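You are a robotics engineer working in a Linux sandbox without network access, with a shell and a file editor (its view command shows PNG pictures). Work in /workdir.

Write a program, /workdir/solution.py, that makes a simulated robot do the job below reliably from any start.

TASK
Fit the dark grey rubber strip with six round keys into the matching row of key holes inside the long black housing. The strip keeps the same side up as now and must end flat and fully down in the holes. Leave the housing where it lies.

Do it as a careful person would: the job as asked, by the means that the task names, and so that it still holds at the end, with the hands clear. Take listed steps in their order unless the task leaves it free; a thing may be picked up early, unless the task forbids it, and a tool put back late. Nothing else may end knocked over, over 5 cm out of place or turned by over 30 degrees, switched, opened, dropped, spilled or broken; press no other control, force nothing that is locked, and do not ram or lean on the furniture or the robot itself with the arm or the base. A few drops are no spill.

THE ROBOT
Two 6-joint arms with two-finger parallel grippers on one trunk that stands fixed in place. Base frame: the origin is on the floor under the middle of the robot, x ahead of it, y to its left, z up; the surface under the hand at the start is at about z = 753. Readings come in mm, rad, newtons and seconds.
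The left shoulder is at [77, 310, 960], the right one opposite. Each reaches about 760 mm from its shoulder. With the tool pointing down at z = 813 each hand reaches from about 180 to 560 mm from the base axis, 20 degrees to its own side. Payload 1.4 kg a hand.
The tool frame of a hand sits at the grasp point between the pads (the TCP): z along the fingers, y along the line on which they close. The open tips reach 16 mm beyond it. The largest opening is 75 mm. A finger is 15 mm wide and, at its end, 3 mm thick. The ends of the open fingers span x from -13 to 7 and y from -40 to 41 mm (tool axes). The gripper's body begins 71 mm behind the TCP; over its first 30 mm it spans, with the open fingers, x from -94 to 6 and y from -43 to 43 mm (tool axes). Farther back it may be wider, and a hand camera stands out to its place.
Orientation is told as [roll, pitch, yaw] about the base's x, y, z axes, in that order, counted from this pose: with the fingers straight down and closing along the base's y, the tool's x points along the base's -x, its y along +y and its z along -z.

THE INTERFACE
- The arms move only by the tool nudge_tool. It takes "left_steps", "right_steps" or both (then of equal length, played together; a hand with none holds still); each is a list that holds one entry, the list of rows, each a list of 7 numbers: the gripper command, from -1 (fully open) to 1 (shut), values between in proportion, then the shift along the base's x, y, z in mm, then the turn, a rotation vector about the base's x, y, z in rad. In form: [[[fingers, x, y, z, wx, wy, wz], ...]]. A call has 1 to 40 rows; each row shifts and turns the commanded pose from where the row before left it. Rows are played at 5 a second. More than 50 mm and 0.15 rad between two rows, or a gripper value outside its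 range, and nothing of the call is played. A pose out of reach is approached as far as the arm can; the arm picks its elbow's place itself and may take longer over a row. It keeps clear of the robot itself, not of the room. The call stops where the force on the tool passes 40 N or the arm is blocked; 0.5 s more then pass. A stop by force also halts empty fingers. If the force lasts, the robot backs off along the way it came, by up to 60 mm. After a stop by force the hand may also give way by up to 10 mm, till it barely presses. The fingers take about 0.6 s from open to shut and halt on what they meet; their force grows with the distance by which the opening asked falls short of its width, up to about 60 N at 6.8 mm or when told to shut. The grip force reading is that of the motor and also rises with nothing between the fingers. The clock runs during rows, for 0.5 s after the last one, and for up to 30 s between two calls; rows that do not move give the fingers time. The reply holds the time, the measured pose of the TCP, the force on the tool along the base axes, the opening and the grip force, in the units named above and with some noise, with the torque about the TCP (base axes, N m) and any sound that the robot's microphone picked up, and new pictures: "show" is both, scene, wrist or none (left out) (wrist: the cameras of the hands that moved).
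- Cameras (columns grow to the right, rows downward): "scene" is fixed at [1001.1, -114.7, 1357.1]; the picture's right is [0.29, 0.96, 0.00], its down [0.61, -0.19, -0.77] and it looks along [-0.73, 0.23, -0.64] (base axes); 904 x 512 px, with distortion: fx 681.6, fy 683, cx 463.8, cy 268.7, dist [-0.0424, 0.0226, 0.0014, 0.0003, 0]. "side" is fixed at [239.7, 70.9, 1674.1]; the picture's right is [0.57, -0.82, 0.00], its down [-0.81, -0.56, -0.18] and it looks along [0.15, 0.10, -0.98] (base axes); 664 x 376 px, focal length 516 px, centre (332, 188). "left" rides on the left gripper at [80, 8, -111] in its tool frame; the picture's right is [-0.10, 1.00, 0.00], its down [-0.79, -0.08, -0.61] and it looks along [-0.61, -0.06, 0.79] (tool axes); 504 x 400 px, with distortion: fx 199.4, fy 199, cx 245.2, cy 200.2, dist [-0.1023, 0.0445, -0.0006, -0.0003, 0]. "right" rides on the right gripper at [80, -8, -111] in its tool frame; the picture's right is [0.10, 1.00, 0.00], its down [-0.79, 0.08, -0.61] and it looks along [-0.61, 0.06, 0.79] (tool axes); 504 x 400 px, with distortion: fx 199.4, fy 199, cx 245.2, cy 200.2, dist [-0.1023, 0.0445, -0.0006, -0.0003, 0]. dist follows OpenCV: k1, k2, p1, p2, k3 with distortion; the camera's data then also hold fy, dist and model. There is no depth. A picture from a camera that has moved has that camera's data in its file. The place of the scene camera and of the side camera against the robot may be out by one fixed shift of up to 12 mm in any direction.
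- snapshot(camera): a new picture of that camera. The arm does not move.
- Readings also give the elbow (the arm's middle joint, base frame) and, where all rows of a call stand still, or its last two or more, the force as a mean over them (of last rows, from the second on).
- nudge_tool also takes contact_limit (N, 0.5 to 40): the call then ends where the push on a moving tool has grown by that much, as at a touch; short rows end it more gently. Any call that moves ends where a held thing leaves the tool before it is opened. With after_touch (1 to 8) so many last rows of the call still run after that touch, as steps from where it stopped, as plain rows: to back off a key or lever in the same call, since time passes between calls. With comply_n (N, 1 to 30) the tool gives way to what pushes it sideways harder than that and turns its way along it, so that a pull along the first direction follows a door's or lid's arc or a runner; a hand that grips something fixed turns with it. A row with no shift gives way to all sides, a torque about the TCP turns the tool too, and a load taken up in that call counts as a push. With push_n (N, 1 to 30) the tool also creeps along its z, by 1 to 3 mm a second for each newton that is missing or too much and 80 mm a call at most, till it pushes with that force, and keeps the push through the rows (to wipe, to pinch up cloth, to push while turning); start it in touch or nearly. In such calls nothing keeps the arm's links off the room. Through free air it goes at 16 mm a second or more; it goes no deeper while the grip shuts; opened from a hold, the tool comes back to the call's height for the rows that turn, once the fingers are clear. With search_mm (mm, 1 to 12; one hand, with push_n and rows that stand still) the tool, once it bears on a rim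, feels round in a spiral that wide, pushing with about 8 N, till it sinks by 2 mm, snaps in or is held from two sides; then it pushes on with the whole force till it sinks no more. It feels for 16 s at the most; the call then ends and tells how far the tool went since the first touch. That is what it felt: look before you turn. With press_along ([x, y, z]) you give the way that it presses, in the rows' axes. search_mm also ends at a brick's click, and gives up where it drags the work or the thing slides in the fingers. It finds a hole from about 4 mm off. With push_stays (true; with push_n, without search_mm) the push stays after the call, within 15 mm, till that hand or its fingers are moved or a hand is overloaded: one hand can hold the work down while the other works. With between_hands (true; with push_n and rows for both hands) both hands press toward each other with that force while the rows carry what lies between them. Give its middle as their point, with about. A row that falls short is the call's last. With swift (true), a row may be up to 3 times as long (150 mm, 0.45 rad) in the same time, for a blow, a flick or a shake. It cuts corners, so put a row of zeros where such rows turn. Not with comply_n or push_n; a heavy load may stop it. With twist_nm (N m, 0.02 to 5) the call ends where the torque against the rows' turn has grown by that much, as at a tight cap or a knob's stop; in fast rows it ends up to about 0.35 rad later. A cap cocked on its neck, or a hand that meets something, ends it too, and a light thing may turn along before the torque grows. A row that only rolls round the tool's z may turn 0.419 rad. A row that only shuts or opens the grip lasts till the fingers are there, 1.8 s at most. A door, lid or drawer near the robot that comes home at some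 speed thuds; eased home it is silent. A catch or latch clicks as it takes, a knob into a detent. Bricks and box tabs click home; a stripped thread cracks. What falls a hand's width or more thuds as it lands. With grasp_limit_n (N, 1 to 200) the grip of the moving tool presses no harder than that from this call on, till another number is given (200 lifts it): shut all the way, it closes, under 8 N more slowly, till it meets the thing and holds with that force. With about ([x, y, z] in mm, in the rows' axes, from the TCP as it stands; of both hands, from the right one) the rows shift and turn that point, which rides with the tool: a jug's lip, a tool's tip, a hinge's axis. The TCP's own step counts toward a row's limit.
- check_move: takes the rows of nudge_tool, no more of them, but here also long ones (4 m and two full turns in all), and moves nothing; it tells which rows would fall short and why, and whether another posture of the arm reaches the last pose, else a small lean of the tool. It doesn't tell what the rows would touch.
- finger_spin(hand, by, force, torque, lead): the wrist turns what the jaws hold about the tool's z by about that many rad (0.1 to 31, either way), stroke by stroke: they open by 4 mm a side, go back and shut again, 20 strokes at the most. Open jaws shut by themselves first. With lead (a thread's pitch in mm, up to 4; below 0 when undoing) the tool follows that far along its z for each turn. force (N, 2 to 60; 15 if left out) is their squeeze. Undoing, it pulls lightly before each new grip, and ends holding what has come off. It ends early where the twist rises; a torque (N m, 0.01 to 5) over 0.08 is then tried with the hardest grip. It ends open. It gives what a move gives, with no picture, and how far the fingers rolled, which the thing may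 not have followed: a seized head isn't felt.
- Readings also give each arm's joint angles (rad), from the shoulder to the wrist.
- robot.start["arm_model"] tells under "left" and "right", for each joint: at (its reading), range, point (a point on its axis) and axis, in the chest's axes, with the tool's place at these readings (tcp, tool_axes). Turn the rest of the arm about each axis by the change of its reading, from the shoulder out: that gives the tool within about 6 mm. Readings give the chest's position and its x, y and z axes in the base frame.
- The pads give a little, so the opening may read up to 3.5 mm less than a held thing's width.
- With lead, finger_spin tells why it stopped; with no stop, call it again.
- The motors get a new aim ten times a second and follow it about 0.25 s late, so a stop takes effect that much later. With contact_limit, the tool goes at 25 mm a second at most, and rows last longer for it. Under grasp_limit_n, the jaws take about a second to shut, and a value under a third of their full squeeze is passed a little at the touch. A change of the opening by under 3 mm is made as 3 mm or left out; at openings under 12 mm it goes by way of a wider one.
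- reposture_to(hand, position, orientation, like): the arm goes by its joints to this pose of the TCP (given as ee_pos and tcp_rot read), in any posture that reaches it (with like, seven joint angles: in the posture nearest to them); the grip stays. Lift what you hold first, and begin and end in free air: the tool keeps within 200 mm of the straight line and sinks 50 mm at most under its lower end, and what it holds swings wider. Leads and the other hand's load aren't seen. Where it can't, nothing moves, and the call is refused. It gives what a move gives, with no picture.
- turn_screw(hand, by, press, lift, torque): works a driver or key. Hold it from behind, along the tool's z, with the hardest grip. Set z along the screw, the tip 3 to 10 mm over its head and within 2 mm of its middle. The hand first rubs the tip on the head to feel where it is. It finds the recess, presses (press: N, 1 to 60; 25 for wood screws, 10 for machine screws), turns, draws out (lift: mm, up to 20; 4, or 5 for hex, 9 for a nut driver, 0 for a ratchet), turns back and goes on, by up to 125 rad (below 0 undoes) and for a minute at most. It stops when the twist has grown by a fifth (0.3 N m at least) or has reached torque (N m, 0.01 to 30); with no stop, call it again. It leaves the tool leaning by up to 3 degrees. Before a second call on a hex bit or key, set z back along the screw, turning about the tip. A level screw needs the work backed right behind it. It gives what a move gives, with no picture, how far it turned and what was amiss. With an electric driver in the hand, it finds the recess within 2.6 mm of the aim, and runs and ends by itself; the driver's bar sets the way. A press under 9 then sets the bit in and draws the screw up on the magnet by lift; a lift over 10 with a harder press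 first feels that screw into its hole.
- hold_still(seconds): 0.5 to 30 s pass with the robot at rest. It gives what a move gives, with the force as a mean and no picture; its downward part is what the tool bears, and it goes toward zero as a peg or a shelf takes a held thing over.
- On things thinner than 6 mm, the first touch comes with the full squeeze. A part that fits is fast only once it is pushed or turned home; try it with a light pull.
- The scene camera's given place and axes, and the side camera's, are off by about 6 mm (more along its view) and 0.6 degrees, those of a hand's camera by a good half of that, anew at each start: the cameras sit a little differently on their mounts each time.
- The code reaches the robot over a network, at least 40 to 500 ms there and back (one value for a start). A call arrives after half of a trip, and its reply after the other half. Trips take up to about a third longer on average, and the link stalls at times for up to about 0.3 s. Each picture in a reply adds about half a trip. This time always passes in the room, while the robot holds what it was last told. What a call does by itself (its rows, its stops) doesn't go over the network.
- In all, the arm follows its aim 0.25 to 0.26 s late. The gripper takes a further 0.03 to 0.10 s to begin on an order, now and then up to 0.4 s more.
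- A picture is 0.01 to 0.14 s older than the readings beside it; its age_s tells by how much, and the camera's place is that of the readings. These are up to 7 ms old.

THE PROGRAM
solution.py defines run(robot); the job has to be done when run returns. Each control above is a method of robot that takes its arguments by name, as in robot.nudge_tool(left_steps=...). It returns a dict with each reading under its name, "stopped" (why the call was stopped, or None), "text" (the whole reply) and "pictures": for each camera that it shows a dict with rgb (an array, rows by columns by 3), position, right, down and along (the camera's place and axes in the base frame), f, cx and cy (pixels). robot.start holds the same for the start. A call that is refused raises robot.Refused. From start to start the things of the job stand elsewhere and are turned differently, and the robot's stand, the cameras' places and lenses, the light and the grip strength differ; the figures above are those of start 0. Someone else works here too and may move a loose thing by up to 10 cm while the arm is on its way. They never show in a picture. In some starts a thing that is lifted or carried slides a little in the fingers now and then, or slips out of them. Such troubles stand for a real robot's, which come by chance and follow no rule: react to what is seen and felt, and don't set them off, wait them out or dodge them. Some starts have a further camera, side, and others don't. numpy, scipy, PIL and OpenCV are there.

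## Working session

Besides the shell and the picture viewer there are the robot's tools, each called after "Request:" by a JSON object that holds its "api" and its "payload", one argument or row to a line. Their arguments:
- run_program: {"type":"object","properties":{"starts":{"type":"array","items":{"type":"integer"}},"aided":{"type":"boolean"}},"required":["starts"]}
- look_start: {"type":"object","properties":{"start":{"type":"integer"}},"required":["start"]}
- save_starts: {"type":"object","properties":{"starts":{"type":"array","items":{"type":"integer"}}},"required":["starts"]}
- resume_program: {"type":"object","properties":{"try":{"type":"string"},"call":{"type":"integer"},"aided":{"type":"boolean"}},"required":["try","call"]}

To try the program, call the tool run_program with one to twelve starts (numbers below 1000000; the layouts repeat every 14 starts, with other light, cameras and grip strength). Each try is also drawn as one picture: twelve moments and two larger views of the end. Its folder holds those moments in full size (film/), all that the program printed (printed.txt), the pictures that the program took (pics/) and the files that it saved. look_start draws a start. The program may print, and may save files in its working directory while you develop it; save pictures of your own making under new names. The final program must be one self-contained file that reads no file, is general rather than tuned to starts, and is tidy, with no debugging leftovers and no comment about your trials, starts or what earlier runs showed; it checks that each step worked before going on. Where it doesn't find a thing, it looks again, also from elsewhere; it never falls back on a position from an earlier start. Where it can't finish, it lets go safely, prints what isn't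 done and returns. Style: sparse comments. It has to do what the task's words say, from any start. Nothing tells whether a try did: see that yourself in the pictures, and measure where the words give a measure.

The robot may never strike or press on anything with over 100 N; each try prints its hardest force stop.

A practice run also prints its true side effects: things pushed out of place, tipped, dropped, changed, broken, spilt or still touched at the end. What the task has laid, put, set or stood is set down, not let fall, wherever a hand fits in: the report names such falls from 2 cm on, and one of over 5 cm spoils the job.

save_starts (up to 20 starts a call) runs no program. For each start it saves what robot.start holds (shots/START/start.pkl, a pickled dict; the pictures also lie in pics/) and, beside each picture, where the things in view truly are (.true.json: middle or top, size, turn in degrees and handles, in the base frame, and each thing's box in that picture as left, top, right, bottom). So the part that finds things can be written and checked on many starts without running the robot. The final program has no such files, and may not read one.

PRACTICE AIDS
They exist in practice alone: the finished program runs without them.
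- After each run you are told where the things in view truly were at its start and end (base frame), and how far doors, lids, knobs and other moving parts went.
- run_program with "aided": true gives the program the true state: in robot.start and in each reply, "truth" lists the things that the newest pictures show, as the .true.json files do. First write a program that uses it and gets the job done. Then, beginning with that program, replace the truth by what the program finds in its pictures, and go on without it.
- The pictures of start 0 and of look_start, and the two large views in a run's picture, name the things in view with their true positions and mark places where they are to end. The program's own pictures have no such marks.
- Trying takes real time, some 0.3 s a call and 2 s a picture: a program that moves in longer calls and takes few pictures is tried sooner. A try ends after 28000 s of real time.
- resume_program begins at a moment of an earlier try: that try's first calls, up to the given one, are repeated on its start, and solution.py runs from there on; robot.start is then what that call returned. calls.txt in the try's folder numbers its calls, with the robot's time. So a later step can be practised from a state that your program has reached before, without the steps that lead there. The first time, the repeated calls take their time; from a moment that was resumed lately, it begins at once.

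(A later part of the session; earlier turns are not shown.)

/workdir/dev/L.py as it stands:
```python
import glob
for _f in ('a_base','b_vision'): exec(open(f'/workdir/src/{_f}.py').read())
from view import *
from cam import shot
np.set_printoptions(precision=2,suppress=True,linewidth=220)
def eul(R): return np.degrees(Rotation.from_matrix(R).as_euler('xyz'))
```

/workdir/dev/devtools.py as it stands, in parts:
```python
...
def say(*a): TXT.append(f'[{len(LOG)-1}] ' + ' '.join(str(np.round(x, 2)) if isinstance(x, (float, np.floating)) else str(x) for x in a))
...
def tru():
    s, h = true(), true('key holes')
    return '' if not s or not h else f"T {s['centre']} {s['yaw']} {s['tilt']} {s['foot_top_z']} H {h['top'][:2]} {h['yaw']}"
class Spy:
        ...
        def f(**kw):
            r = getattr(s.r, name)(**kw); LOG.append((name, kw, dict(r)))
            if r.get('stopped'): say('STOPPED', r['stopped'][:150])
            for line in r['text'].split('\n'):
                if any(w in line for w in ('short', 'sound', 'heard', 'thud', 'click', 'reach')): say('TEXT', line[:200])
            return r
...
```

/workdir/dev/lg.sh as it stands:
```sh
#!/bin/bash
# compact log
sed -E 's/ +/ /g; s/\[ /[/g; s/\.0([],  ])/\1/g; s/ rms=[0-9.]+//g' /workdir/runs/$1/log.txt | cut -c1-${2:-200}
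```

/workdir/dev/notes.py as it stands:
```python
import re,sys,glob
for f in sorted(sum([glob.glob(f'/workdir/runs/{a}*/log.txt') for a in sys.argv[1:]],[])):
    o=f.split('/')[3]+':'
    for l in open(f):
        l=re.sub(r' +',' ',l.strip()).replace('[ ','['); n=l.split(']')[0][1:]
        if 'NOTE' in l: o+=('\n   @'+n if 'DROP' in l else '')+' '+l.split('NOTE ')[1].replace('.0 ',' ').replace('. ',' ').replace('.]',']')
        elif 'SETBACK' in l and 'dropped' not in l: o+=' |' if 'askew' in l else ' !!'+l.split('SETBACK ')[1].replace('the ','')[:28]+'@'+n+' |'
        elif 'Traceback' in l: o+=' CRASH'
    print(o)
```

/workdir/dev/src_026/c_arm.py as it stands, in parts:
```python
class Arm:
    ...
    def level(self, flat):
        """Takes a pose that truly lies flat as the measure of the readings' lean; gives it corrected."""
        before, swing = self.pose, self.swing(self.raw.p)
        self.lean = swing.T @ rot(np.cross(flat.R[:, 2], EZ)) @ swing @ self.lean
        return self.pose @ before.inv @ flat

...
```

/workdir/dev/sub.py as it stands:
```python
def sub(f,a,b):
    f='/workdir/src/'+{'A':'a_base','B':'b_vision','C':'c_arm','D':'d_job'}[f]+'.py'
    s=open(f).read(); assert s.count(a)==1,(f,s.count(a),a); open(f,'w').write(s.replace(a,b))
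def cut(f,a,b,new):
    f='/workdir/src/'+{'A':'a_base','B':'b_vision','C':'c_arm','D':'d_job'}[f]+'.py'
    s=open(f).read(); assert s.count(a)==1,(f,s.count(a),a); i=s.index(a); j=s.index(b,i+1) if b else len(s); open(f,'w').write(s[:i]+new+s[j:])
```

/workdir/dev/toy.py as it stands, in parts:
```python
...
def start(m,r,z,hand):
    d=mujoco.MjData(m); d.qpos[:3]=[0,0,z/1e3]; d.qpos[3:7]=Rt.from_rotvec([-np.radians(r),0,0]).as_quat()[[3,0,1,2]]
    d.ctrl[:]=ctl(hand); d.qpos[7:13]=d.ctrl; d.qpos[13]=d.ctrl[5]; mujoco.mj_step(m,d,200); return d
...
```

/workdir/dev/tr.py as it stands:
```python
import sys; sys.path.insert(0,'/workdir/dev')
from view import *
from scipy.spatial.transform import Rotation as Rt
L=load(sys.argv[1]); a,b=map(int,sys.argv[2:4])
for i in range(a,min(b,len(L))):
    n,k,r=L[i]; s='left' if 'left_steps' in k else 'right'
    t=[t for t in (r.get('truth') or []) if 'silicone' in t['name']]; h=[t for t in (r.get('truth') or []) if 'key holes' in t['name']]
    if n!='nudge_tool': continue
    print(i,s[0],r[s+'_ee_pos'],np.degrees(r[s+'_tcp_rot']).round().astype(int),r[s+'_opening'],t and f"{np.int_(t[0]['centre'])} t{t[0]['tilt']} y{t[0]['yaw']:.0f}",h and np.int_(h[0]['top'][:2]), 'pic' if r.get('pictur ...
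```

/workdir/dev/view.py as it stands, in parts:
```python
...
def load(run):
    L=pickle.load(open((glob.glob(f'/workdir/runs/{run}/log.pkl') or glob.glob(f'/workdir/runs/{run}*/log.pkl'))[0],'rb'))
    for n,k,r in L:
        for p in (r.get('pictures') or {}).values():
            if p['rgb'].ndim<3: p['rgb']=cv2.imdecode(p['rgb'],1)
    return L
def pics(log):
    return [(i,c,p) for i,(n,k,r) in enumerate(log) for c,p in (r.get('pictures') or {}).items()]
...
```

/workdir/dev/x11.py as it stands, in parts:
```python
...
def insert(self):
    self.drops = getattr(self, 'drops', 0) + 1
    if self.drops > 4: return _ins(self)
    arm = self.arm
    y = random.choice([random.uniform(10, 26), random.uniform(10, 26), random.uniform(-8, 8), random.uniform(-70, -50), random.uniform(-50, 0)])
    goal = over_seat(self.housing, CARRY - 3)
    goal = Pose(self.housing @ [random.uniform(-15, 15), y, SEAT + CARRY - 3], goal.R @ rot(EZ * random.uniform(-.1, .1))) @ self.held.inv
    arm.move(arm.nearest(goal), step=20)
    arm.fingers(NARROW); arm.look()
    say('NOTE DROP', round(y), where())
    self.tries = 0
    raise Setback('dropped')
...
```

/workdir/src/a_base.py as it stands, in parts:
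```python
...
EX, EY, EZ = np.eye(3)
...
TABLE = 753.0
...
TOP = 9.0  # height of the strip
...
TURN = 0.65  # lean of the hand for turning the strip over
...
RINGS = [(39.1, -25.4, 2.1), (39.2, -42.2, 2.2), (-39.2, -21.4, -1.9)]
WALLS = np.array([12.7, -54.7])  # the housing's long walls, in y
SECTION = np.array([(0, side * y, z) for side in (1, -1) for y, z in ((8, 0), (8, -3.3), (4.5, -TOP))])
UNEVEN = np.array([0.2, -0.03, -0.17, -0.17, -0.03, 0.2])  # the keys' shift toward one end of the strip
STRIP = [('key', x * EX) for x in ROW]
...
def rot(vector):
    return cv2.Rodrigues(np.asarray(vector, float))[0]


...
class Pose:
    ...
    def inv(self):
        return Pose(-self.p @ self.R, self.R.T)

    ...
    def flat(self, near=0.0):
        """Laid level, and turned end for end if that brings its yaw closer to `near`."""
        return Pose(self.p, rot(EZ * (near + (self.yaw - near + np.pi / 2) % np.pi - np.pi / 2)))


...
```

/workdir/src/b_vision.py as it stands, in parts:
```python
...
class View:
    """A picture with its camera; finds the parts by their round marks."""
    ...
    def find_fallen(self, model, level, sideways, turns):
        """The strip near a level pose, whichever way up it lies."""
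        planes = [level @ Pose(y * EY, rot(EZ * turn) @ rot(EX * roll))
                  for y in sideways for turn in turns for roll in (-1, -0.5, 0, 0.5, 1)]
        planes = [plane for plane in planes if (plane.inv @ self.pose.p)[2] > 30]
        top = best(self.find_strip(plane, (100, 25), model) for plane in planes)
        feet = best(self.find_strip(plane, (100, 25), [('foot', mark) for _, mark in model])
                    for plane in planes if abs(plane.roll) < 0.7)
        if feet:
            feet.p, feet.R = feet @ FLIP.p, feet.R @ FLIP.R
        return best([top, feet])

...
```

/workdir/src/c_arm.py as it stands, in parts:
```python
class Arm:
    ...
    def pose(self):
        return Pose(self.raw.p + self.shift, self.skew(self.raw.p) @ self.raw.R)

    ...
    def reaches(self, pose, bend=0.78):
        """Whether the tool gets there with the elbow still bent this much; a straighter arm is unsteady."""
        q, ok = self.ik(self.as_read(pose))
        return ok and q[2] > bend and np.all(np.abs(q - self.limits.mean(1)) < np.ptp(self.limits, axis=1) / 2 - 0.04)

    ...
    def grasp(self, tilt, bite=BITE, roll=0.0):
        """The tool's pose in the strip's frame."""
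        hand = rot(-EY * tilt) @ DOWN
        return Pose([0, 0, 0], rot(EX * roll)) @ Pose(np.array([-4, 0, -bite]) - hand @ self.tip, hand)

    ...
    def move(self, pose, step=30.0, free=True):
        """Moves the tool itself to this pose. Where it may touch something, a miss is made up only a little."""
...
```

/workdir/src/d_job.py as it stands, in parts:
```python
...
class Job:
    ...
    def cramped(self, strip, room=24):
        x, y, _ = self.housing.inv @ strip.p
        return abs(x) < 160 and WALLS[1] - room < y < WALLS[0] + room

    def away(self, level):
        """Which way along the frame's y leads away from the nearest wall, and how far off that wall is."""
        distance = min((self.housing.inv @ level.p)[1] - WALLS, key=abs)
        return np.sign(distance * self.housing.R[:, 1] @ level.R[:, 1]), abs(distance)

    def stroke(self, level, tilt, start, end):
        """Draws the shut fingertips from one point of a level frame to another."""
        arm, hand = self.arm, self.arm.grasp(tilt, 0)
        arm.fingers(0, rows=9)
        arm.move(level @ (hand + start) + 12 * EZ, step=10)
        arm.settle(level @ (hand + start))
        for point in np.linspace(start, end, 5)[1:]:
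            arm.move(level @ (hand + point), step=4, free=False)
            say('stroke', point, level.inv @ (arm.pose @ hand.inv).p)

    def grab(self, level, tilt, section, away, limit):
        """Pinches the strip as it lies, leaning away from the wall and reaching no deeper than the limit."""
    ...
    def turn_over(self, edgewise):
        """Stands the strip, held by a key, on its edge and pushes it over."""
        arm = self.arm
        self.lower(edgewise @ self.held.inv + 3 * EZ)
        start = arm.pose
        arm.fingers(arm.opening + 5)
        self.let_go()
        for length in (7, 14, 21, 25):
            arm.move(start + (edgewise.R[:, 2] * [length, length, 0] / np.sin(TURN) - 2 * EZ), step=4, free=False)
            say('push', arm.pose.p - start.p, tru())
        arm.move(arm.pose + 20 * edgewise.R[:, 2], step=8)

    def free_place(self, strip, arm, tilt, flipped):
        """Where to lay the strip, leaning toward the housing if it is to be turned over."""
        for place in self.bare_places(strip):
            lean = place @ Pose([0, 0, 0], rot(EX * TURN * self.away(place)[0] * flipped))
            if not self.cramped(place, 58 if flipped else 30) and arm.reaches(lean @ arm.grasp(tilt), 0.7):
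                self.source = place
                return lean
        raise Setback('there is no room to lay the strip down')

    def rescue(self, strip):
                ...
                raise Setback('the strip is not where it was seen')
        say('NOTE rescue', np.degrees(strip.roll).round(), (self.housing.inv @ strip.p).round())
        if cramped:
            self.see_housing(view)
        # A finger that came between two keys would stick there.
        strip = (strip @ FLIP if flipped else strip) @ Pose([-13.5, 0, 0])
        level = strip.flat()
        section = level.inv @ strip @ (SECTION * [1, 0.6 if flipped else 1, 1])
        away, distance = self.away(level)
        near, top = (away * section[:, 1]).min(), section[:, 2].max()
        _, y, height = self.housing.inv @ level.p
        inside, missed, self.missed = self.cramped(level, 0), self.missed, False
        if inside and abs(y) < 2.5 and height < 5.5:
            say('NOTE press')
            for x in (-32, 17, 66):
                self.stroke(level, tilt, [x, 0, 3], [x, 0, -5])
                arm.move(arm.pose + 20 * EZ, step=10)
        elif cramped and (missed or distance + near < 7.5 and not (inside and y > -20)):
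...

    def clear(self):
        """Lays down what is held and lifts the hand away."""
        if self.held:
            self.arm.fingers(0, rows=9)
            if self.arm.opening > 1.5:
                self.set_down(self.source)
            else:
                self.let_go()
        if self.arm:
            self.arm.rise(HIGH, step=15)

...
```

Request:
{"api": "run_program", "payload": {
  "starts": [63,64,67,69,71,60],
  "aided": true
}}

```text
start 63: the program ran to its end; ended at 674 s after 415 calls; force stops 0; side effects: none; picture: runs/036_start63/film.png
truly, at the start (base frame, mm): silicone key strip middle [477.0, -11.0, 757.0], turned -142.0 degrees; key holes top [420.0, -88.0, 755.0], turned 0.0 degrees; inspection stamp middle [350.0, 135.0, 792.0], turned 0.0 degrees; lot card middle [316.0, -300.0, 761.0], turned -90.0 degrees; ink pad middle [485.0, 142.0, 761.0], turned -90.0 degrees; key strip tray middle [440.0, -300.0, 771.0], turned -92.0 degrees; panel housing middle [420.0, -109.0, 768.0], turned 0.0 degrees; circuit board middle [364.0, -457.0, 793.0], turned -135.0 degrees; circuit board middle [411.0, -446.0, 765.0], turned -149.0 degrees; circuit board middle [379.0, -449.0, 766.0], turned -105.0 degrees; circuit board middle [423.0, -454.0, 784.0], turned -115.0 degrees; circuit board middle [366.0, -476.0, 783.0], turned -93.0 degrees; circuit board middle [446.0, -451.0, 772.0], turned 94.0 degrees; circuit board middle [393.0, -499.0, 774.0], turned -126.0 degrees; circuit board middle [499.0, -446.0, 771.0], turned -84.0 degrees; tester mains plug middle [645.0, 188.0, 819.0], turned 0.0 degrees
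truly, at the end (base frame, mm): silicone key strip middle [427.0, -30.0, 761.0], turned -180.0 degrees; key holes top [418.0, -94.0, 755.0], turned 2.0 degrees; circuit board middle [364.0, -457.0, 793.0], turned -135.0 degrees; circuit board middle [366.0, -476.0, 783.0], turned -93.0 degrees; circuit board middle [379.0, -449.0, 766.0], turned -105.0 degrees; circuit board middle [423.0, -454.0, 784.0], turned -115.0 degrees; lot card middle [316.0, -300.0, 761.0], turned -90.0 degrees; circuit board middle [411.0, -446.0, 765.0], turned -149.0 degrees; circuit board middle [393.0, -499.0, 774.0], turned -126.0 degrees; circuit board middle [402.0, -523.0, 776.0], turned -39.0 degrees; circuit board middle [446.0, -451.0, 772.0], turned 94.0 degrees; circuit board middle [428.0, -519.0, 774.0], turned -139.0 degrees; circuit board middle [451.0, -525.0, 776.0], turned -115.0 degrees; key strip tray middle [440.0, -300.0, 771.0], turned -92.0 degrees; circuit board middle [478.0, -526.0, 777.0], turned -142.0 degrees; circuit board middle [499.0, -446.0, 771.0], turned -84.0 degrees
truly, parts that move: tester lid turns from 0 (shut) to 100 (open) degrees: -0 at the start, -0 to -0 on the way, -0 at the end

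start 64: the program ran to its end; ended at 938 s after 434 calls; force stops 0; side effects: none; picture: runs/036_start64/film.png
truly, at the start (base frame, mm): silicone key strip middle [471.0, 68.0, 757.0], turned 28.0 degrees; key holes top [433.0, -50.0, 755.0], turned 9.0 degrees; inspection stamp middle [400.0, 185.0, 792.0], turned 0.0 degrees; lot card middle [366.0, -250.0, 761.0], turned -90.0 degrees; panel housing middle [436.0, -71.0, 768.0], turned 9.0 degrees; key strip tray middle [490.0, -250.0, 771.0], turned -92.0 degrees; ink pad middle [535.0, 192.0, 761.0], turned -90.0 degrees; circuit board middle [414.0, -407.0, 793.0], turned -135.0 degrees; circuit board middle [461.0, -396.0, 765.0], turned -149.0 degrees; circuit board middle [429.0, -399.0, 766.0], turned -105.0 degrees; circuit board middle [473.0, -404.0, 784.0], turned -115.0 degrees; circuit board middle [416.0, -426.0, 783.0], turned -93.0 degrees; circuit board middle [496.0, -401.0, 772.0], turned 94.0 degrees; circuit board middle [443.0, -449.0, 774.0], turned -126.0 degrees; circuit board middle [549.0, -396.0, 771.0], turned -84.0 degrees; tester mains plug middle [695.0, 238.0, 819.0], turned 0.0 degrees
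truly, at the end (base frame, mm): silicone key strip middle [425.0, -24.0, 757.0], turned 7.0 degrees; key holes top [432.0, -48.0, 755.0], turned 7.0 degrees; circuit board middle [414.0, -407.0, 793.0], turned -135.0 degrees; circuit board middle [416.0, -426.0, 783.0], turned -93.0 degrees; circuit board middle [429.0, -399.0, 766.0], turned -105.0 degrees; circuit board middle [443.0, -449.0, 774.0], turned -126.0 degrees; circuit board middle [461.0, -396.0, 765.0], turned -149.0 degrees; circuit board middle [473.0, -404.0, 784.0], turned -115.0 degrees; lot card middle [366.0, -250.0, 761.0], turned -90.0 degrees; circuit board middle [452.0, -473.0, 776.0], turned -39.0 degrees; circuit board middle [478.0, -469.0, 774.0], turned -139.0 degrees; circuit board middle [496.0, -401.0, 772.0], turned 94.0 degrees; inspection stamp middle [400.0, 185.0, 792.0], turned 0.0 degrees; circuit board middle [501.0, -475.0, 776.0], turned -115.0 degrees; circuit board middle [528.0, -476.0, 777.0], turned -142.0 degrees; key strip tray middle [490.0, -250.0, 771.0], turned -92.0 degrees

start 67: the program ran to its end; ended at 919 s after 553 calls; force stops 0; side effects: none; picture: runs/036_start67/film.png
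truly, at the start (base frame, mm): silicone key strip middle [343.0, 102.0, 757.0], turned 25.0 degrees; key holes top [420.0, 12.0, 755.0], turned 0.0 degrees; inspection stamp middle [350.0, 235.0, 792.0], turned 0.0 degrees; ink pad middle [485.0, 242.0, 761.0], turned -90.0 degrees; lot card middle [316.0, -200.0, 761.0], turned -90.0 degrees; panel housing middle [420.0, -9.0, 768.0], turned 0.0 degrees; key strip tray middle [440.0, -200.0, 771.0], turned -92.0 degrees; tester mains plug middle [645.0, 288.0, 819.0], turned 0.0 degrees; circuit board middle [364.0, -357.0, 793.0], turned -135.0 degrees; green tested bin middle [650.0, 70.0, 783.0], turned -91.0 degrees; circuit board middle [379.0, -349.0, 766.0], turned -105.0 degrees; circuit board middle [411.0, -346.0, 765.0], turned -149.0 degrees; circuit board middle [366.0, -376.0, 783.0], turned -93.0 degrees; circuit board middle [651.0, 70.0, 762.0], turned -3.0 degrees; circuit board middle [423.0, -354.0, 784.0], turned -115.0 degrees; circuit board middle [446.0, -351.0, 772.0], turned 94.0 degrees
truly, at the end (base frame, mm): silicone key strip middle [420.0, 13.0, 760.0], turned 0.0 degrees; key holes top [420.0, 13.0, 755.0], turned 0.0 degrees; circuit board middle [364.0, -357.0, 793.0], turned -135.0 degrees; circuit board middle [366.0, -376.0, 783.0], turned -93.0 degrees; circuit board middle [393.0, -399.0, 774.0], turned -126.0 degrees; circuit board middle [379.0, -349.0, 766.0], turned -105.0 degrees; circuit board middle [402.0, -423.0, 776.0], turned -39.0 degrees; circuit board middle [423.0, -354.0, 784.0], turned -115.0 degrees; inspection stamp middle [350.0, 235.0, 792.0], turned 0.0 degrees; circuit board middle [428.0, -419.0, 774.0], turned -139.0 degrees; circuit board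 middle [411.0, -346.0, 765.0], turned -149.0 degrees; circuit board middle [451.0, -425.0, 776.0], turned -115.0 degrees; circuit board middle [446.0, -351.0, 772.0], turned 94.0 degrees; circuit board middle [478.0, -426.0, 777.0], turned -142.0 degrees; lot card middle [316.0, -200.0, 761.0], turned -90.0 degrees; circuit board middle [499.0, -346.0, 771.0], turned -84.0 degrees

start 69: the program ran to its end; ended at 456 s after 214 calls; force stops 0; side effects: none; picture: runs/036_start69/film.png
truly, at the start (base frame, mm): silicone key strip middle [329.0, 129.0, 757.0], turned 134.0 degrees; key holes top [405.0, -16.0, 755.0], turned -177.0 degrees; inspection stamp middle [350.0, 235.0, 792.0], turned 0.0 degrees; panel housing middle [404.0, 5.0, 768.0], turned -177.0 degrees; lot card middle [316.0, -200.0, 761.0], turned -90.0 degrees; ink pad middle [485.0, 242.0, 761.0], turned -90.0 degrees; key strip tray middle [440.0, -200.0, 771.0], turned -92.0 degrees; circuit board middle [364.0, -357.0, 793.0], turned -135.0 degrees; tester mains plug middle [645.0, 288.0, 819.0], turned 0.0 degrees; circuit board middle [380.0, -349.0, 766.0], turned -105.0 degrees; circuit board middle [411.0, -346.0, 765.0], turned -149.0 degrees; circuit board middle [366.0, -376.0, 783.0], turned -93.0 degrees; circuit board middle [423.0, -354.0, 784.0], turned -115.0 degrees; circuit board middle [446.0, -351.0, 772.0], turned 94.0 degrees; circuit board middle [393.0, -399.0, 774.0], turned -126.0 degrees; green tested bin middle [650.0, 70.0, 783.0], turned -91.0 degrees
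truly, at the end (base frame, mm): silicone key strip middle [409.0, 30.0, 769.0], turned -177.0 degrees; key holes top [405.0, -16.0, 755.0], turned -177.0 degrees; circuit board middle [364.0, -357.0, 793.0], turned -135.0 degrees; circuit board middle [366.0, -376.0, 783.0], turned -93.0 degrees; circuit board middle [393.0, -399.0, 774.0], turned -126.0 degrees; circuit board middle [380.0, -349.0, 766.0], turned -105.0 degrees; circuit board middle [402.0, -423.0, 776.0], turned -39.0 degrees; circuit board middle [423.0, -354.0, 784.0], turned -115.0 degrees; circuit board middle [428.0, -419.0, 774.0], turned -139.0 degrees; circuit board middle [411.0, -346.0, 765.0], turned -149.0 degrees; inspection stamp middle [350.0, 235.0, 792.0], turned 0.0 degrees; circuit board middle [451.0, -425.0, 776.0], turned -115.0 degrees; circuit board middle [446.0, -351.0, 772.0], turned 94.0 degrees; circuit board middle [478.0, -426.0, 777.0], turned -142.0 degrees; lot card middle [316.0, -200.0, 761.0], turned -90.0 degrees; circuit board middle [499.0, -346.0, 771.0], turned -84.0 degrees

start 71: the program ran to its end; ended at 1217 s after 723 calls; force stops 0; side effects: none; picture: runs/036_start71/film.png
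truly, at the start (base frame, mm): silicone key strip middle [423.0, 28.0, 757.0], turned 18.0 degrees; key holes top [435.0, -105.0, 755.0], turned 167.0 degrees; inspection stamp middle [400.0, 185.0, 792.0], turned 0.0 degrees; lot card middle [366.0, -250.0, 761.0], turned -90.0 degrees; key strip tray middle [490.0, -250.0, 771.0], turned -92.0 degrees; panel housing middle [440.0, -84.0, 768.0], turned 167.0 degrees; circuit board middle [414.0, -407.0, 793.0], turned -135.0 degrees; ink pad middle [535.0, 192.0, 761.0], turned -90.0 degrees; circuit board middle [416.0, -426.0, 783.0], turned -93.0 degrees; circuit board middle [429.0, -399.0, 766.0], turned -105.0 degrees; circuit board middle [461.0, -396.0, 765.0], turned -149.0 degrees; circuit board middle [473.0, -404.0, 784.0], turned -115.0 degrees; circuit board middle [496.0, -401.0, 772.0], turned 94.0 degrees; circuit board middle [443.0, -449.0, 774.0], turned -126.0 degrees; circuit board middle [549.0, -396.0, 771.0], turned -84.0 degrees; circuit board middle [478.0, -469.0, 774.0], turned -139.0 degrees
truly, at the end (base frame, mm): silicone key strip middle [432.0, -110.0, 760.0], turned -13.0 degrees; key holes top [432.0, -111.0, 755.0], turned 166.0 degrees; circuit board middle [414.0, -407.0, 793.0], turned -135.0 degrees; circuit board middle [416.0, -426.0, 783.0], turned -93.0 degrees; circuit board middle [429.0, -399.0, 766.0], turned -105.0 degrees; circuit board middle [443.0, -449.0, 774.0], turned -126.0 degrees; circuit board middle [461.0, -396.0, 765.0], turned -149.0 degrees; circuit board middle [473.0, -404.0, 784.0], turned -115.0 degrees; lot card middle [366.0, -250.0, 761.0], turned -90.0 degrees; circuit board middle [478.0, -469.0, 774.0], turned -139.0 degrees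; inspection stamp middle [400.0, 185.0, 792.0], turned 0.0 degrees; circuit board middle [496.0, -401.0, 772.0], turned 94.0 degrees; circuit board middle [501.0, -475.0, 776.0], turned -115.0 degrees; circuit board middle [528.0, -476.0, 777.0], turned -142.0 degrees; key strip tray middle [490.0, -250.0, 771.0], turned -92.0 degrees; circuit board middle [549.0, -396.0, 771.0], turned -84.0 degrees
truly, parts that move: tester lid turns from 0 (shut) to 100 (open) degrees: -0 at the start, -0 to -0 on the way, -0 at the end

start 60: the program ran to its end; ended at 775 s after 322 calls; force stops 0; side effects: none; picture: runs/036_start60/film.png
truly, at the start (base frame, mm): silicone key strip middle [462.0, 70.0, 757.0], turned 150.0 degrees; key holes top [414.0, -43.0, 755.0], turned -14.0 degrees; inspection stamp middle [350.0, 185.0, 792.0], turned 0.0 degrees; ink pad middle [485.0, 192.0, 761.0], turned -90.0 degrees; panel housing middle [409.0, -63.0, 768.0], turned -14.0 degrees; lot card middle [316.0, -250.0, 761.0], turned -90.0 degrees; key strip tray middle [440.0, -250.0, 771.0], turned -92.0 degrees; tester mains plug middle [645.0, 238.0, 819.0], turned 0.0 degrees; circuit board middle [364.0, -407.0, 793.0], turned -135.0 degrees; green tested bin middle [650.0, 20.0, 783.0], turned -91.0 degrees; circuit board middle [411.0, -396.0, 765.0], turned -149.0 degrees; circuit board middle [379.0, -399.0, 766.0], turned -105.0 degrees; circuit board middle [423.0, -404.0, 784.0], turned -115.0 degrees; circuit board middle [366.0, -426.0, 783.0], turned -93.0 degrees; circuit board middle [446.0, -401.0, 772.0], turned 94.0 degrees; circuit board middle [651.0, 20.0, 762.0], turned -3.0 degrees
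truly, at the end (base frame, mm): silicone key strip middle [382.0, -81.0, 769.0], turned 167.0 degrees; key holes top [414.0, -42.0, 755.0], turned -14.0 degrees; circuit board middle [364.0, -407.0, 793.0], turned -135.0 degrees; circuit board middle [366.0, -426.0, 783.0], turned -93.0 degrees; circuit board middle [379.0, -399.0, 766.0], turned -105.0 degrees; circuit board middle [393.0, -449.0, 774.0], turned -126.0 degrees; circuit board middle [423.0, -404.0, 784.0], turned -115.0 degrees; circuit board middle [411.0, -396.0, 765.0], turned -149.0 degrees; circuit board middle [402.0, -473.0, 776.0], turned -39.0 degrees; circuit board middle [428.0, -469.0, 774.0], turned -139.0 degrees; lot card middle [316.0, -250.0, 761.0], turned -90.0 degrees; circuit board middle [446.0, -401.0, 772.0], turned 94.0 degrees; circuit board middle [451.0, -475.0, 776.0], turned -115.0 degrees; inspection stamp middle [350.0, 185.0, 792.0], turned 0.0 degrees; circuit board middle [478.0, -476.0, 777.0], turned -142.0 degrees; key strip tray middle [440.0, -250.0, 771.0], turned -92.0 degrees
```

```bash
cd /workdir; python dev/notes.py 036 | fold -w 220
```

```text
036_start60:
   @41 DROP 7 [-7 1 15] t28 y-2 h0 rescue 29 [-8 -3 12] opening 15.1 -> [15 57 2] t0 y0 h1 |
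   @119 DROP -61 [-24 -44 14] t5 y3 h1 rescue 0 [-24 -45 12] drag 1.21 -> [-23 -44 14] t7 y3 h1 | rescue 0 [-25 -47 13] drag 1.04 -> [-24 -45 14] t7 y2 h1 | rescue -0 [-25 -47 13] drag 1.03 -> [-24 -45 14] t8 y2 h1 | res
cue -0 [-24 -48 13] drag 0.91 -> [-24 -46 15] t12 y1 h1 | rescue 0 [-24 -48 13] drag 0.19 -> [-24 -45 14] t10 y1 h1 | rescue 0 [-24 -48 13] drag 0.37 -> [-23 -45 14] t9 y2 h1 | rescue -0 [-24 -49 13] drag 0.24 -> [-22 -4
6 15] t10 y1 h1 |
036_start63: !!right arm was stopped@56 | rescue -29 [1 -6 8] opening 7.8 -> [13 44 2] t0 y-2 h2 |
   @132 DROP -14 [4 -15 14] t0 y-5 h2 rescue -0 [4 -15 10] opening 15.6 -> [12 53 2] t0 y0 h2 |
   @221 DROP -55 [-5 -76 2] t180 y-2 h2 rescue 180 [-5 -76 -12] opening 7.4 -> [11 64 6] t90 y-2 h6 | !!strip was not found@294 | !!strip was not found@318 | !!strip was not found@342 | !!strip was not found@366 | !!stri
p was not found@390 | !!strip was not found@414 |
036_start64: !!strip is not where it was se@29 |
   @76 DROP 3 [7 -2 14] t18 y-4 h0 rescue 29 [8 -5 11] opening 15.3 -> [11 54 2] t0 y0 h0 |
   @160 DROP -1 [14 -3 15] t18 y-5 h0 rescue -29 [13 -0 13] opening 5.7 -> [15 45 2] t0 y-1 h2 |
   @230 DROP 25 [-4 23 2] t0 y-1 h2 rescue -0 [-6 25 -0] drag 2.59 -> [-4 24 3] t6 y-1 h2 | rescue 0 [-6 25 -0] drag 3.32 -> [-4 24 2] t1 y-1 h2 | rescue 0 [-4 24 -1] drag 4.35 -> [-4 25 2] t0 y-2 h2 | rescue 0 [-4 27 -1
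] opening 17.4 -> [-5 25 4] t0 y-1 h2 !!fingers did not get strip al@345 | rescue -0 [-4 24 0] drag 3.21 -> [-4 24 2] t0 y0 h2 | rescue -0 [-5 26 -1] drag 3.45 -> [-4 24 2] t1 y0 h2 | rescue 0 [-6 26 -1] drag 3.73 -> [-4
 25 2] t1 y0 h2 |
036_start67: !!strip is not where it was se@14 |
   @56 DROP -47 [1 -41 23] t47 y-6 h0 rescue -57 [-1 -40 20] opening 14.0 -> [12 50 7] t97 y-1 h0 !!left arm was stopped@84 |
   @154 DROP -68 [-16 -82 2] t180 y3 h0 rescue -180 [-19 -85 -9] opening 7.8 -> [15 74 2] t180 y2 h0 !!a pose is out of reach@198 | rescue 180 [16 74 -11] opening 7.8 -> [17 58 4] t58 y-1 h0 | rescue -57 [19 64 -1] -> [1
7 53 2] t0 y-1 h0 |
   @320 DROP -8 [11 -13 15] t53 y0 h0 rescue 57 [9 -18 12] opening 13.6 -> [11 57 4] t58 y1 h0 | rescue 57 [14 57 0] -> [11 63 2] t0 y1 h0 |
   @437 DROP -4 [3 -5 11] t0 y-1 h0 rescue 0 [2 -7 9] opening 15.2 -> [13 52 2] t0 y1 h0 | SEATED
036_start69: !!left arm was stopped@41 | -> [21 -65 7] t118 y-2 h0 !!strip is not where it was se@59 | rescue 151 [17 -63 -7] drag 5.0 -> [20 -74 4] t58 y-2 h0 | rescue 57 [20 -71 1] opening 7.8 -> [-15 -95 4] t58 y-2 h0
 | rescue 57 [-16 -93 0] -> [-15 -101 2] t0 y-2 h0 | !!left arm was stopped@182 | rescue -0 [-9 -50 13] drag -0.62 -> [-6 -46 14] t4 y0 h0 |
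036_start71: !!strip is not where it was se@13 |
   @104 DROP 21 [-11 36 2] t180 y1 h0 rescue -180 [-13 39 -10] opening 8.1 -> [-9 -107 4] t58 y0 h0 | rescue -57 [-11 -109 1] -> [-8 -101 2] t0 y0 h0 | !!right arm was stopped@216 | rescue 0 [-4 -76 1] opening 15.4 -> [-
26 -91 2] t0 y1 h0 |
   @314 DROP 17 [16 36 2] t180 y-1 h0 rescue 180 [17 36 -10] opening 7.8 -> [-9 -108 4] t58 y0 h0 | rescue -57 [-9 -112 3] -> [-9 -102 2] t0 y0 h0 |
   @441 DROP 1 [-13 -2 15] t18 y4 h0 rescue 29 [-11 -1 12] opening 15.4 -> [-16 -101 2] t0 y2 h3 | !!right arm was stopped@536 | rescue 0 [-5 -41 12] drag 7.15 -> [-4 -40 14] t4 y7 h3 | rescue -0 [-4 -42 13] opening 15.4
 -> [-13 -89 2] t0 y0 h4 | !!strip does not lie right in @636 | SEATED
```

```bash
cd /workdir; dev/lg.sh 036_start64 150 | grep -E "stroke" | head -8; python dev/tr.py 036_start64 247 258; dev/lg.sh 036_start63 150 | grep -E "push"; python dev/tr.py 036_start63 258 268;  dev/lg.sh 036_start67 150 | grep -B3 -E "out of reach" | head
```

```text
[256] stroke [0. 1.37 -3.12] [-1.16 -2.53 -0.19]
[257] stroke [0. 6.25 -4.25] [-1.5 -1.73 -0.07]
[258] stroke [0. 11.12 -5.37] [-1.43 -0.67 0.39]
[259] stroke [0. 16. -6.5] [-1.76 0.73 0.73]
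[285] stroke [0. 1.38 -3.12] [0.37 -2.18 0.08]
[286] stroke [0. 6.25 -4.25] [-0.4 -1.27 0. ]
[287] stroke [0. 11.13 -5.37] [-0.36 -0.44 -0.04]
[288] stroke [0. 16. -6.5] [-0.5 0.18 0.42]
247 r [419.3, -28.6, 812.1] [  0 -14   8] 65.9 [425 -30 757] t0 y8 [433 -52] pic
248 r [418.1, -28.9, 808.9] [  0 -14   8] 0.0 [425 -30 757] t0 y8 [433 -52] 
249 r [405.8, -33.5, 789.9] [  0 -13   8] 0.0 [425 -30 757] t0 y8 [433 -52] 
250 r [405.6, -33.3, 779.8] [  0 -14   8] 0.0 [425 -30 757] t0 y8 [433 -52] 
251 r [405.9, -32.5, 780.4] [  0 -14   8] 0.0 [425 -30 757] t0 y8 [433 -52] 
252 r [406.4, -34.0, 779.8] [  0 -14   8] 0.0 [425 -30 757] t0 y8 [433 -52] 
253 r [405.6, -32.7, 779.6] [  0 -14   8] 0.0 [425 -30 757] t0 y8 [433 -52] 
254 r [406.2, -34.0, 779.5] [  0 -14   8] 0.0 [425 -30 757] t0 y8 [433 -52] 
255 r [405.3, -32.7, 779.5] [  0 -14   8] 0.0 [425 -30 757] t0 y8 [433 -52] 
256 r [405.1, -32.1, 779.6] [ -1 -14   8] 0.0 [425 -30 757] t0 y8 [433 -52] 
257 r [404.7, -31.2, 779.7] [ -1 -13   8] 0.0 [425 -30 757] t0 y8 [433 -52] 
[259] push [0. -4.8 1.1] T [427, -23, 762] -180 136 [753, 770] H [418, -90] 1.0
[260] push [-0.9 -13.2 -0.8] T [427, -29, 761] -180 96 [753, 770] H [418, -90] 1.0
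[261] push [0.4 -18.9 0.4] T [427, -30, 761] -180 90 [753, 769] H [418, -91] 1.0
[262] push [1. -21.6 0.4] T [427, -30, 761] -180 90 [753, 769] H [418, -92] 1.0
258 r [415.6, -32.1, 768.1] [ 45  -8 -10] 12.3 [427 -22 761] t139 y-180 [418 -90] 
259 r [415.3, -37.9, 768.7] [ 45  -9 -10] 12.5 [427 -23 762] t136 y-180 [418 -90] 
260 r [414.4, -46.3, 766.8] [ 45  -8 -10] 12.5 [427 -29 761] t96 y-180 [418 -90] 
261 r [415.7, -52.0, 768.0] [ 45  -9 -10] 12.5 [427 -30 761] t90 y-180 [418 -91] 
262 r [416.3, -54.7, 768.0] [ 45  -8 -10] 12.3 [427 -30 761] t90 y-180 [418 -92] 
263 r [416.6, -67.2, 785.7] [45 -9 -9] 12.5 [427 -30 761] t90 y-180 [418 -94] 
264 r [416.5, -67.3, 785.6] [45 -9 -9] 12.5 [427 -30 761] t90 y-180 [418 -94] pic
265 r [417.7, -67.7, 859.4] [46 -9 -9] 12.5 [427 -30 761] t90 y-180 [418 -94] 
266 r [420.2, -93.4, 821.3] [-1 -6  0] 32.5 [427 -30 761] t90 y-180 [418 -94] 
267 r [420.1, -93.3, 821.3] [-1 -6  0] 32.5 [427 -30 761] t90 y-180 [418 -94] pic
[197] mv [4.28 -3.8 -2. ] bend 0.62 [-1.62 -5.28 3.48 -3.13 2.07 1.29] [0.35 6.54 -7. 5.86 -2.68 -1.32]
[197] push [4.5 -17.8 -4. ] T [435, 86, 757] 2 180 [753, 762] H [420, 12] 0.0
[198] NOTE -> [15 74 2] t180 y2 h0
[198] SETBACK a pose is out of reach
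```

```bash
cd /workdir/dev; python - <<'E'
from sub import *
sub('A',"WALLS = np.array([12.7, -54.7])  # the housing's long walls, in y\n","WALLS, RIMS = np.array([12.7, -54.7]), (3.8, 9.2)  # the housing's long walls in y, and their heights\n")
sub('B',"for roll in (-1, -0.5, 0, 0.5, 1)]","for roll in np.arange(-1.5, 2, 0.5)]")
sub('B',"if abs(plane.roll) < 0.7)","if abs(plane.roll) < 1.2)")
cut('D',"    def away(self, level)","    def stroke(",'''    def away(self, level):
        """Which way along the frame's y leads away from the nearest wall, how far off that is, and how high."""
        distance, rim = min(zip((self.housing.inv @ level.p)[1] - WALLS, RIMS), key=lambda wall: abs(wall[0]))
        return np.sign(distance * self.housing.R[:, 1] @ level.R[:, 1]), abs(distance), rim

''')
sub('D',"58 if flipped else 30) and arm.reaches(lean @ arm.grasp(tilt), 0.7)","64 if flipped else 30) and arm.reaches(lean @ arm.grasp(tilt))")
cut('D',"        away, distance = self.away(level)\n        near","    def clear(self)",'''        away, distance, rim = self.away(level)
        near, top = (away * section[:, 1]).min(), section[:, 2].max()
        _, y, height = self.housing.inv @ level.p
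        inside, missed, self.missed = self.cramped(level, 0), self.missed, False
        limit = min(height - 4.3 if inside else TOP, height + 0.8 - rim if cramped and distance + near < 7.5 else TOP)
        if inside and abs(y) < 2.5 and height < 5.5:
            say('NOTE press')
            for x in (-32, 17, 66):
                self.stroke(level, tilt, [x, 0, 3], [x, 0, -5])
                arm.move(arm.pose + 20 * EZ, step=10)
        elif not cramped and not flipped:
            facing = np.sign(strip.R[:, 2] @ level.R[:, 1])
            self.stroke(level, tilt, [0, 12 * facing, -1.5], [0, -15 * facing, 4.5])
        elif top + limit > 2.5 and not (cramped and missed):
            self.grab(level, tilt, section, away, limit)
            (self.turn_over if flipped else self.set_down)(place)
        elif abs(strip.roll) < 0.7 and not flipped:
            say('NOTE tip', distance + near)
            edge = section[0 if away > 0 else 3]
            self.stroke(level, tilt, edge + [0, 1.3 * away, 3], edge + [0, 2.5 * away, -7])
        else:
            say('NOTE drag', distance + near)
            self.stroke(level, tilt, [0, away * (near + 4.5), top - 2], [0, away * (near + 26), top - 4])

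''')
E
cat > t9.py <<'E'
from L import *
import time
for run,a,b in (('036_start63',266,275),('034_start71',323,340),('036_start69',44,60),('036_start67',84,95)):
    L=load(run)
    for i,c,p in pics(L):
        if a<=i<=b and c in('left','right'):
            t=[t for r in L[:i+1] for t in (r[2].get('truth') or []) if 'silicone' in t['name']][-1]
            v=View(p); near=Pose([t['centre'][0]+5,t['centre'][1]-8,TABLE+12],Pose([0,0,0],rot(EZ*np.radians(t['yaw']+3))).flat().R)
            t0=time.time(); f=v.find_fallen(STRIP,near,(-36,-12,12,36),(-.2,0,.2))
            print(run,i,t['centre'],t['tilt'],'eye',(near.inv@v.pose.p).round(),f and (f.p.round(),round(np.degrees(f.roll)),round(float(f.score),1)),round(time.time()-t0,1))
E
python t9.py
```

```text
036_start63 267 [427.0, -30.0, 761.0] 90 eye [-106.  -56.  158.] (array([427., -35., 749.]), -180, 3.8) 8.7
036_start63 270 [427.0, -30.0, 761.0] 90 eye [-119.   58.  177.] None 1.8
036_start63 272 [427.0, -30.0, 761.0] 90 eye [-117.  -23.  179.] None 2.2
036_start63 273 [427.0, -30.0, 761.0] 90 eye [-117.  -23.  179.] None 2.0
034_start71 326 [446.0, -65.0, 772.0] 130 eye [-107.  -54.  150.] (array([440., -60., 757.]), -123, 3.4) 7.0
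034_start71 329 [446.0, -65.0, 772.0] 130 eye [-117.   35.  180.] (array([ 454., -108.,  762.]), -152, 3.5) 9.0
034_start71 331 [446.0, -65.0, 772.0] 130 eye [-120.  -48.  178.] None 8.7
034_start71 337 [446.0, -65.0, 772.0] 130 eye [-76. -36. 169.] None 6.5
034_start71 338 [446.0, -65.0, 772.0] 130 eye [-76. -36. 169.] (array([447., -64., 760.]), -125, 3.8) 7.1
036_start69 45 [381.0, 48.0, 762.0] 118 eye [-85. -50. 156.] (array([446.,  38., 723.]), -123, 3.3) 4.0
036_start69 48 [381.0, 48.0, 762.0] 118 eye [-102.   53.  176.] (array([385.,  41., 755.]), 153, 4.4) 14.0
036_start69 50 [381.0, 48.0, 762.0] 118 eye [-107.  -26.  173.] (array([447.,  32., 730.]), -123, 3.2) 5.1
036_start69 56 [381.0, 48.0, 762.0] 118 eye [-110.    7.  165.] (array([388.,  29., 730.]), 123, 3.6) 6.6
036_start69 58 [381.0, 48.0, 762.0] 118 eye [-113.    6.  129.] None 4.4
036_start69 59 [381.0, 48.0, 762.0] 118 eye [-113.    6.  128.] None 4.8
036_start67 84 [432.0, 62.0, 762.0] 97 eye [-124.   35.   94.] None 1.4
```

```bash
cd /workdir/dev; python - <<'E'
from sub import *
sub('B',"for roll in np.arange(-1.5, 2, 0.5)]","for roll in (-1, -0.5, 0, 0.5, 1)]")
sub('B',"if abs(plane.roll) < 1.2)","if abs(plane.roll) < 0.7)")
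sub('D',"""        for length in (7, 14, 21, 25):
            arm.move(start + (edgewise.R[:, 2] * [length, length, 0] / np.sin(TURN) - 2 * EZ), step=4, free=False)
            say('push', arm.pose.p - start.p, tru())
""","""        arm.move(start + (edgewise.R[:, 2] * [24, 24, 0] / np.sin(TURN) - 2 * EZ), step=12, free=False)
        say('push', arm.pose.p - start.p, tru())
""")
E
sed -i 's/random.uniform(-8, 8), random.uniform(-70, -50), random.uniform(-50, 0)/random.uniform(16, 28), random.uniform(-8, 8), random.uniform(-70, -50), random.uniform(-62, -40)/; s/self.drops > 4/self.drops > 3/' x11.py; cd ..; dev/mk.sh src/d_job.py dev/x11.py
```

```text
(no output)
```

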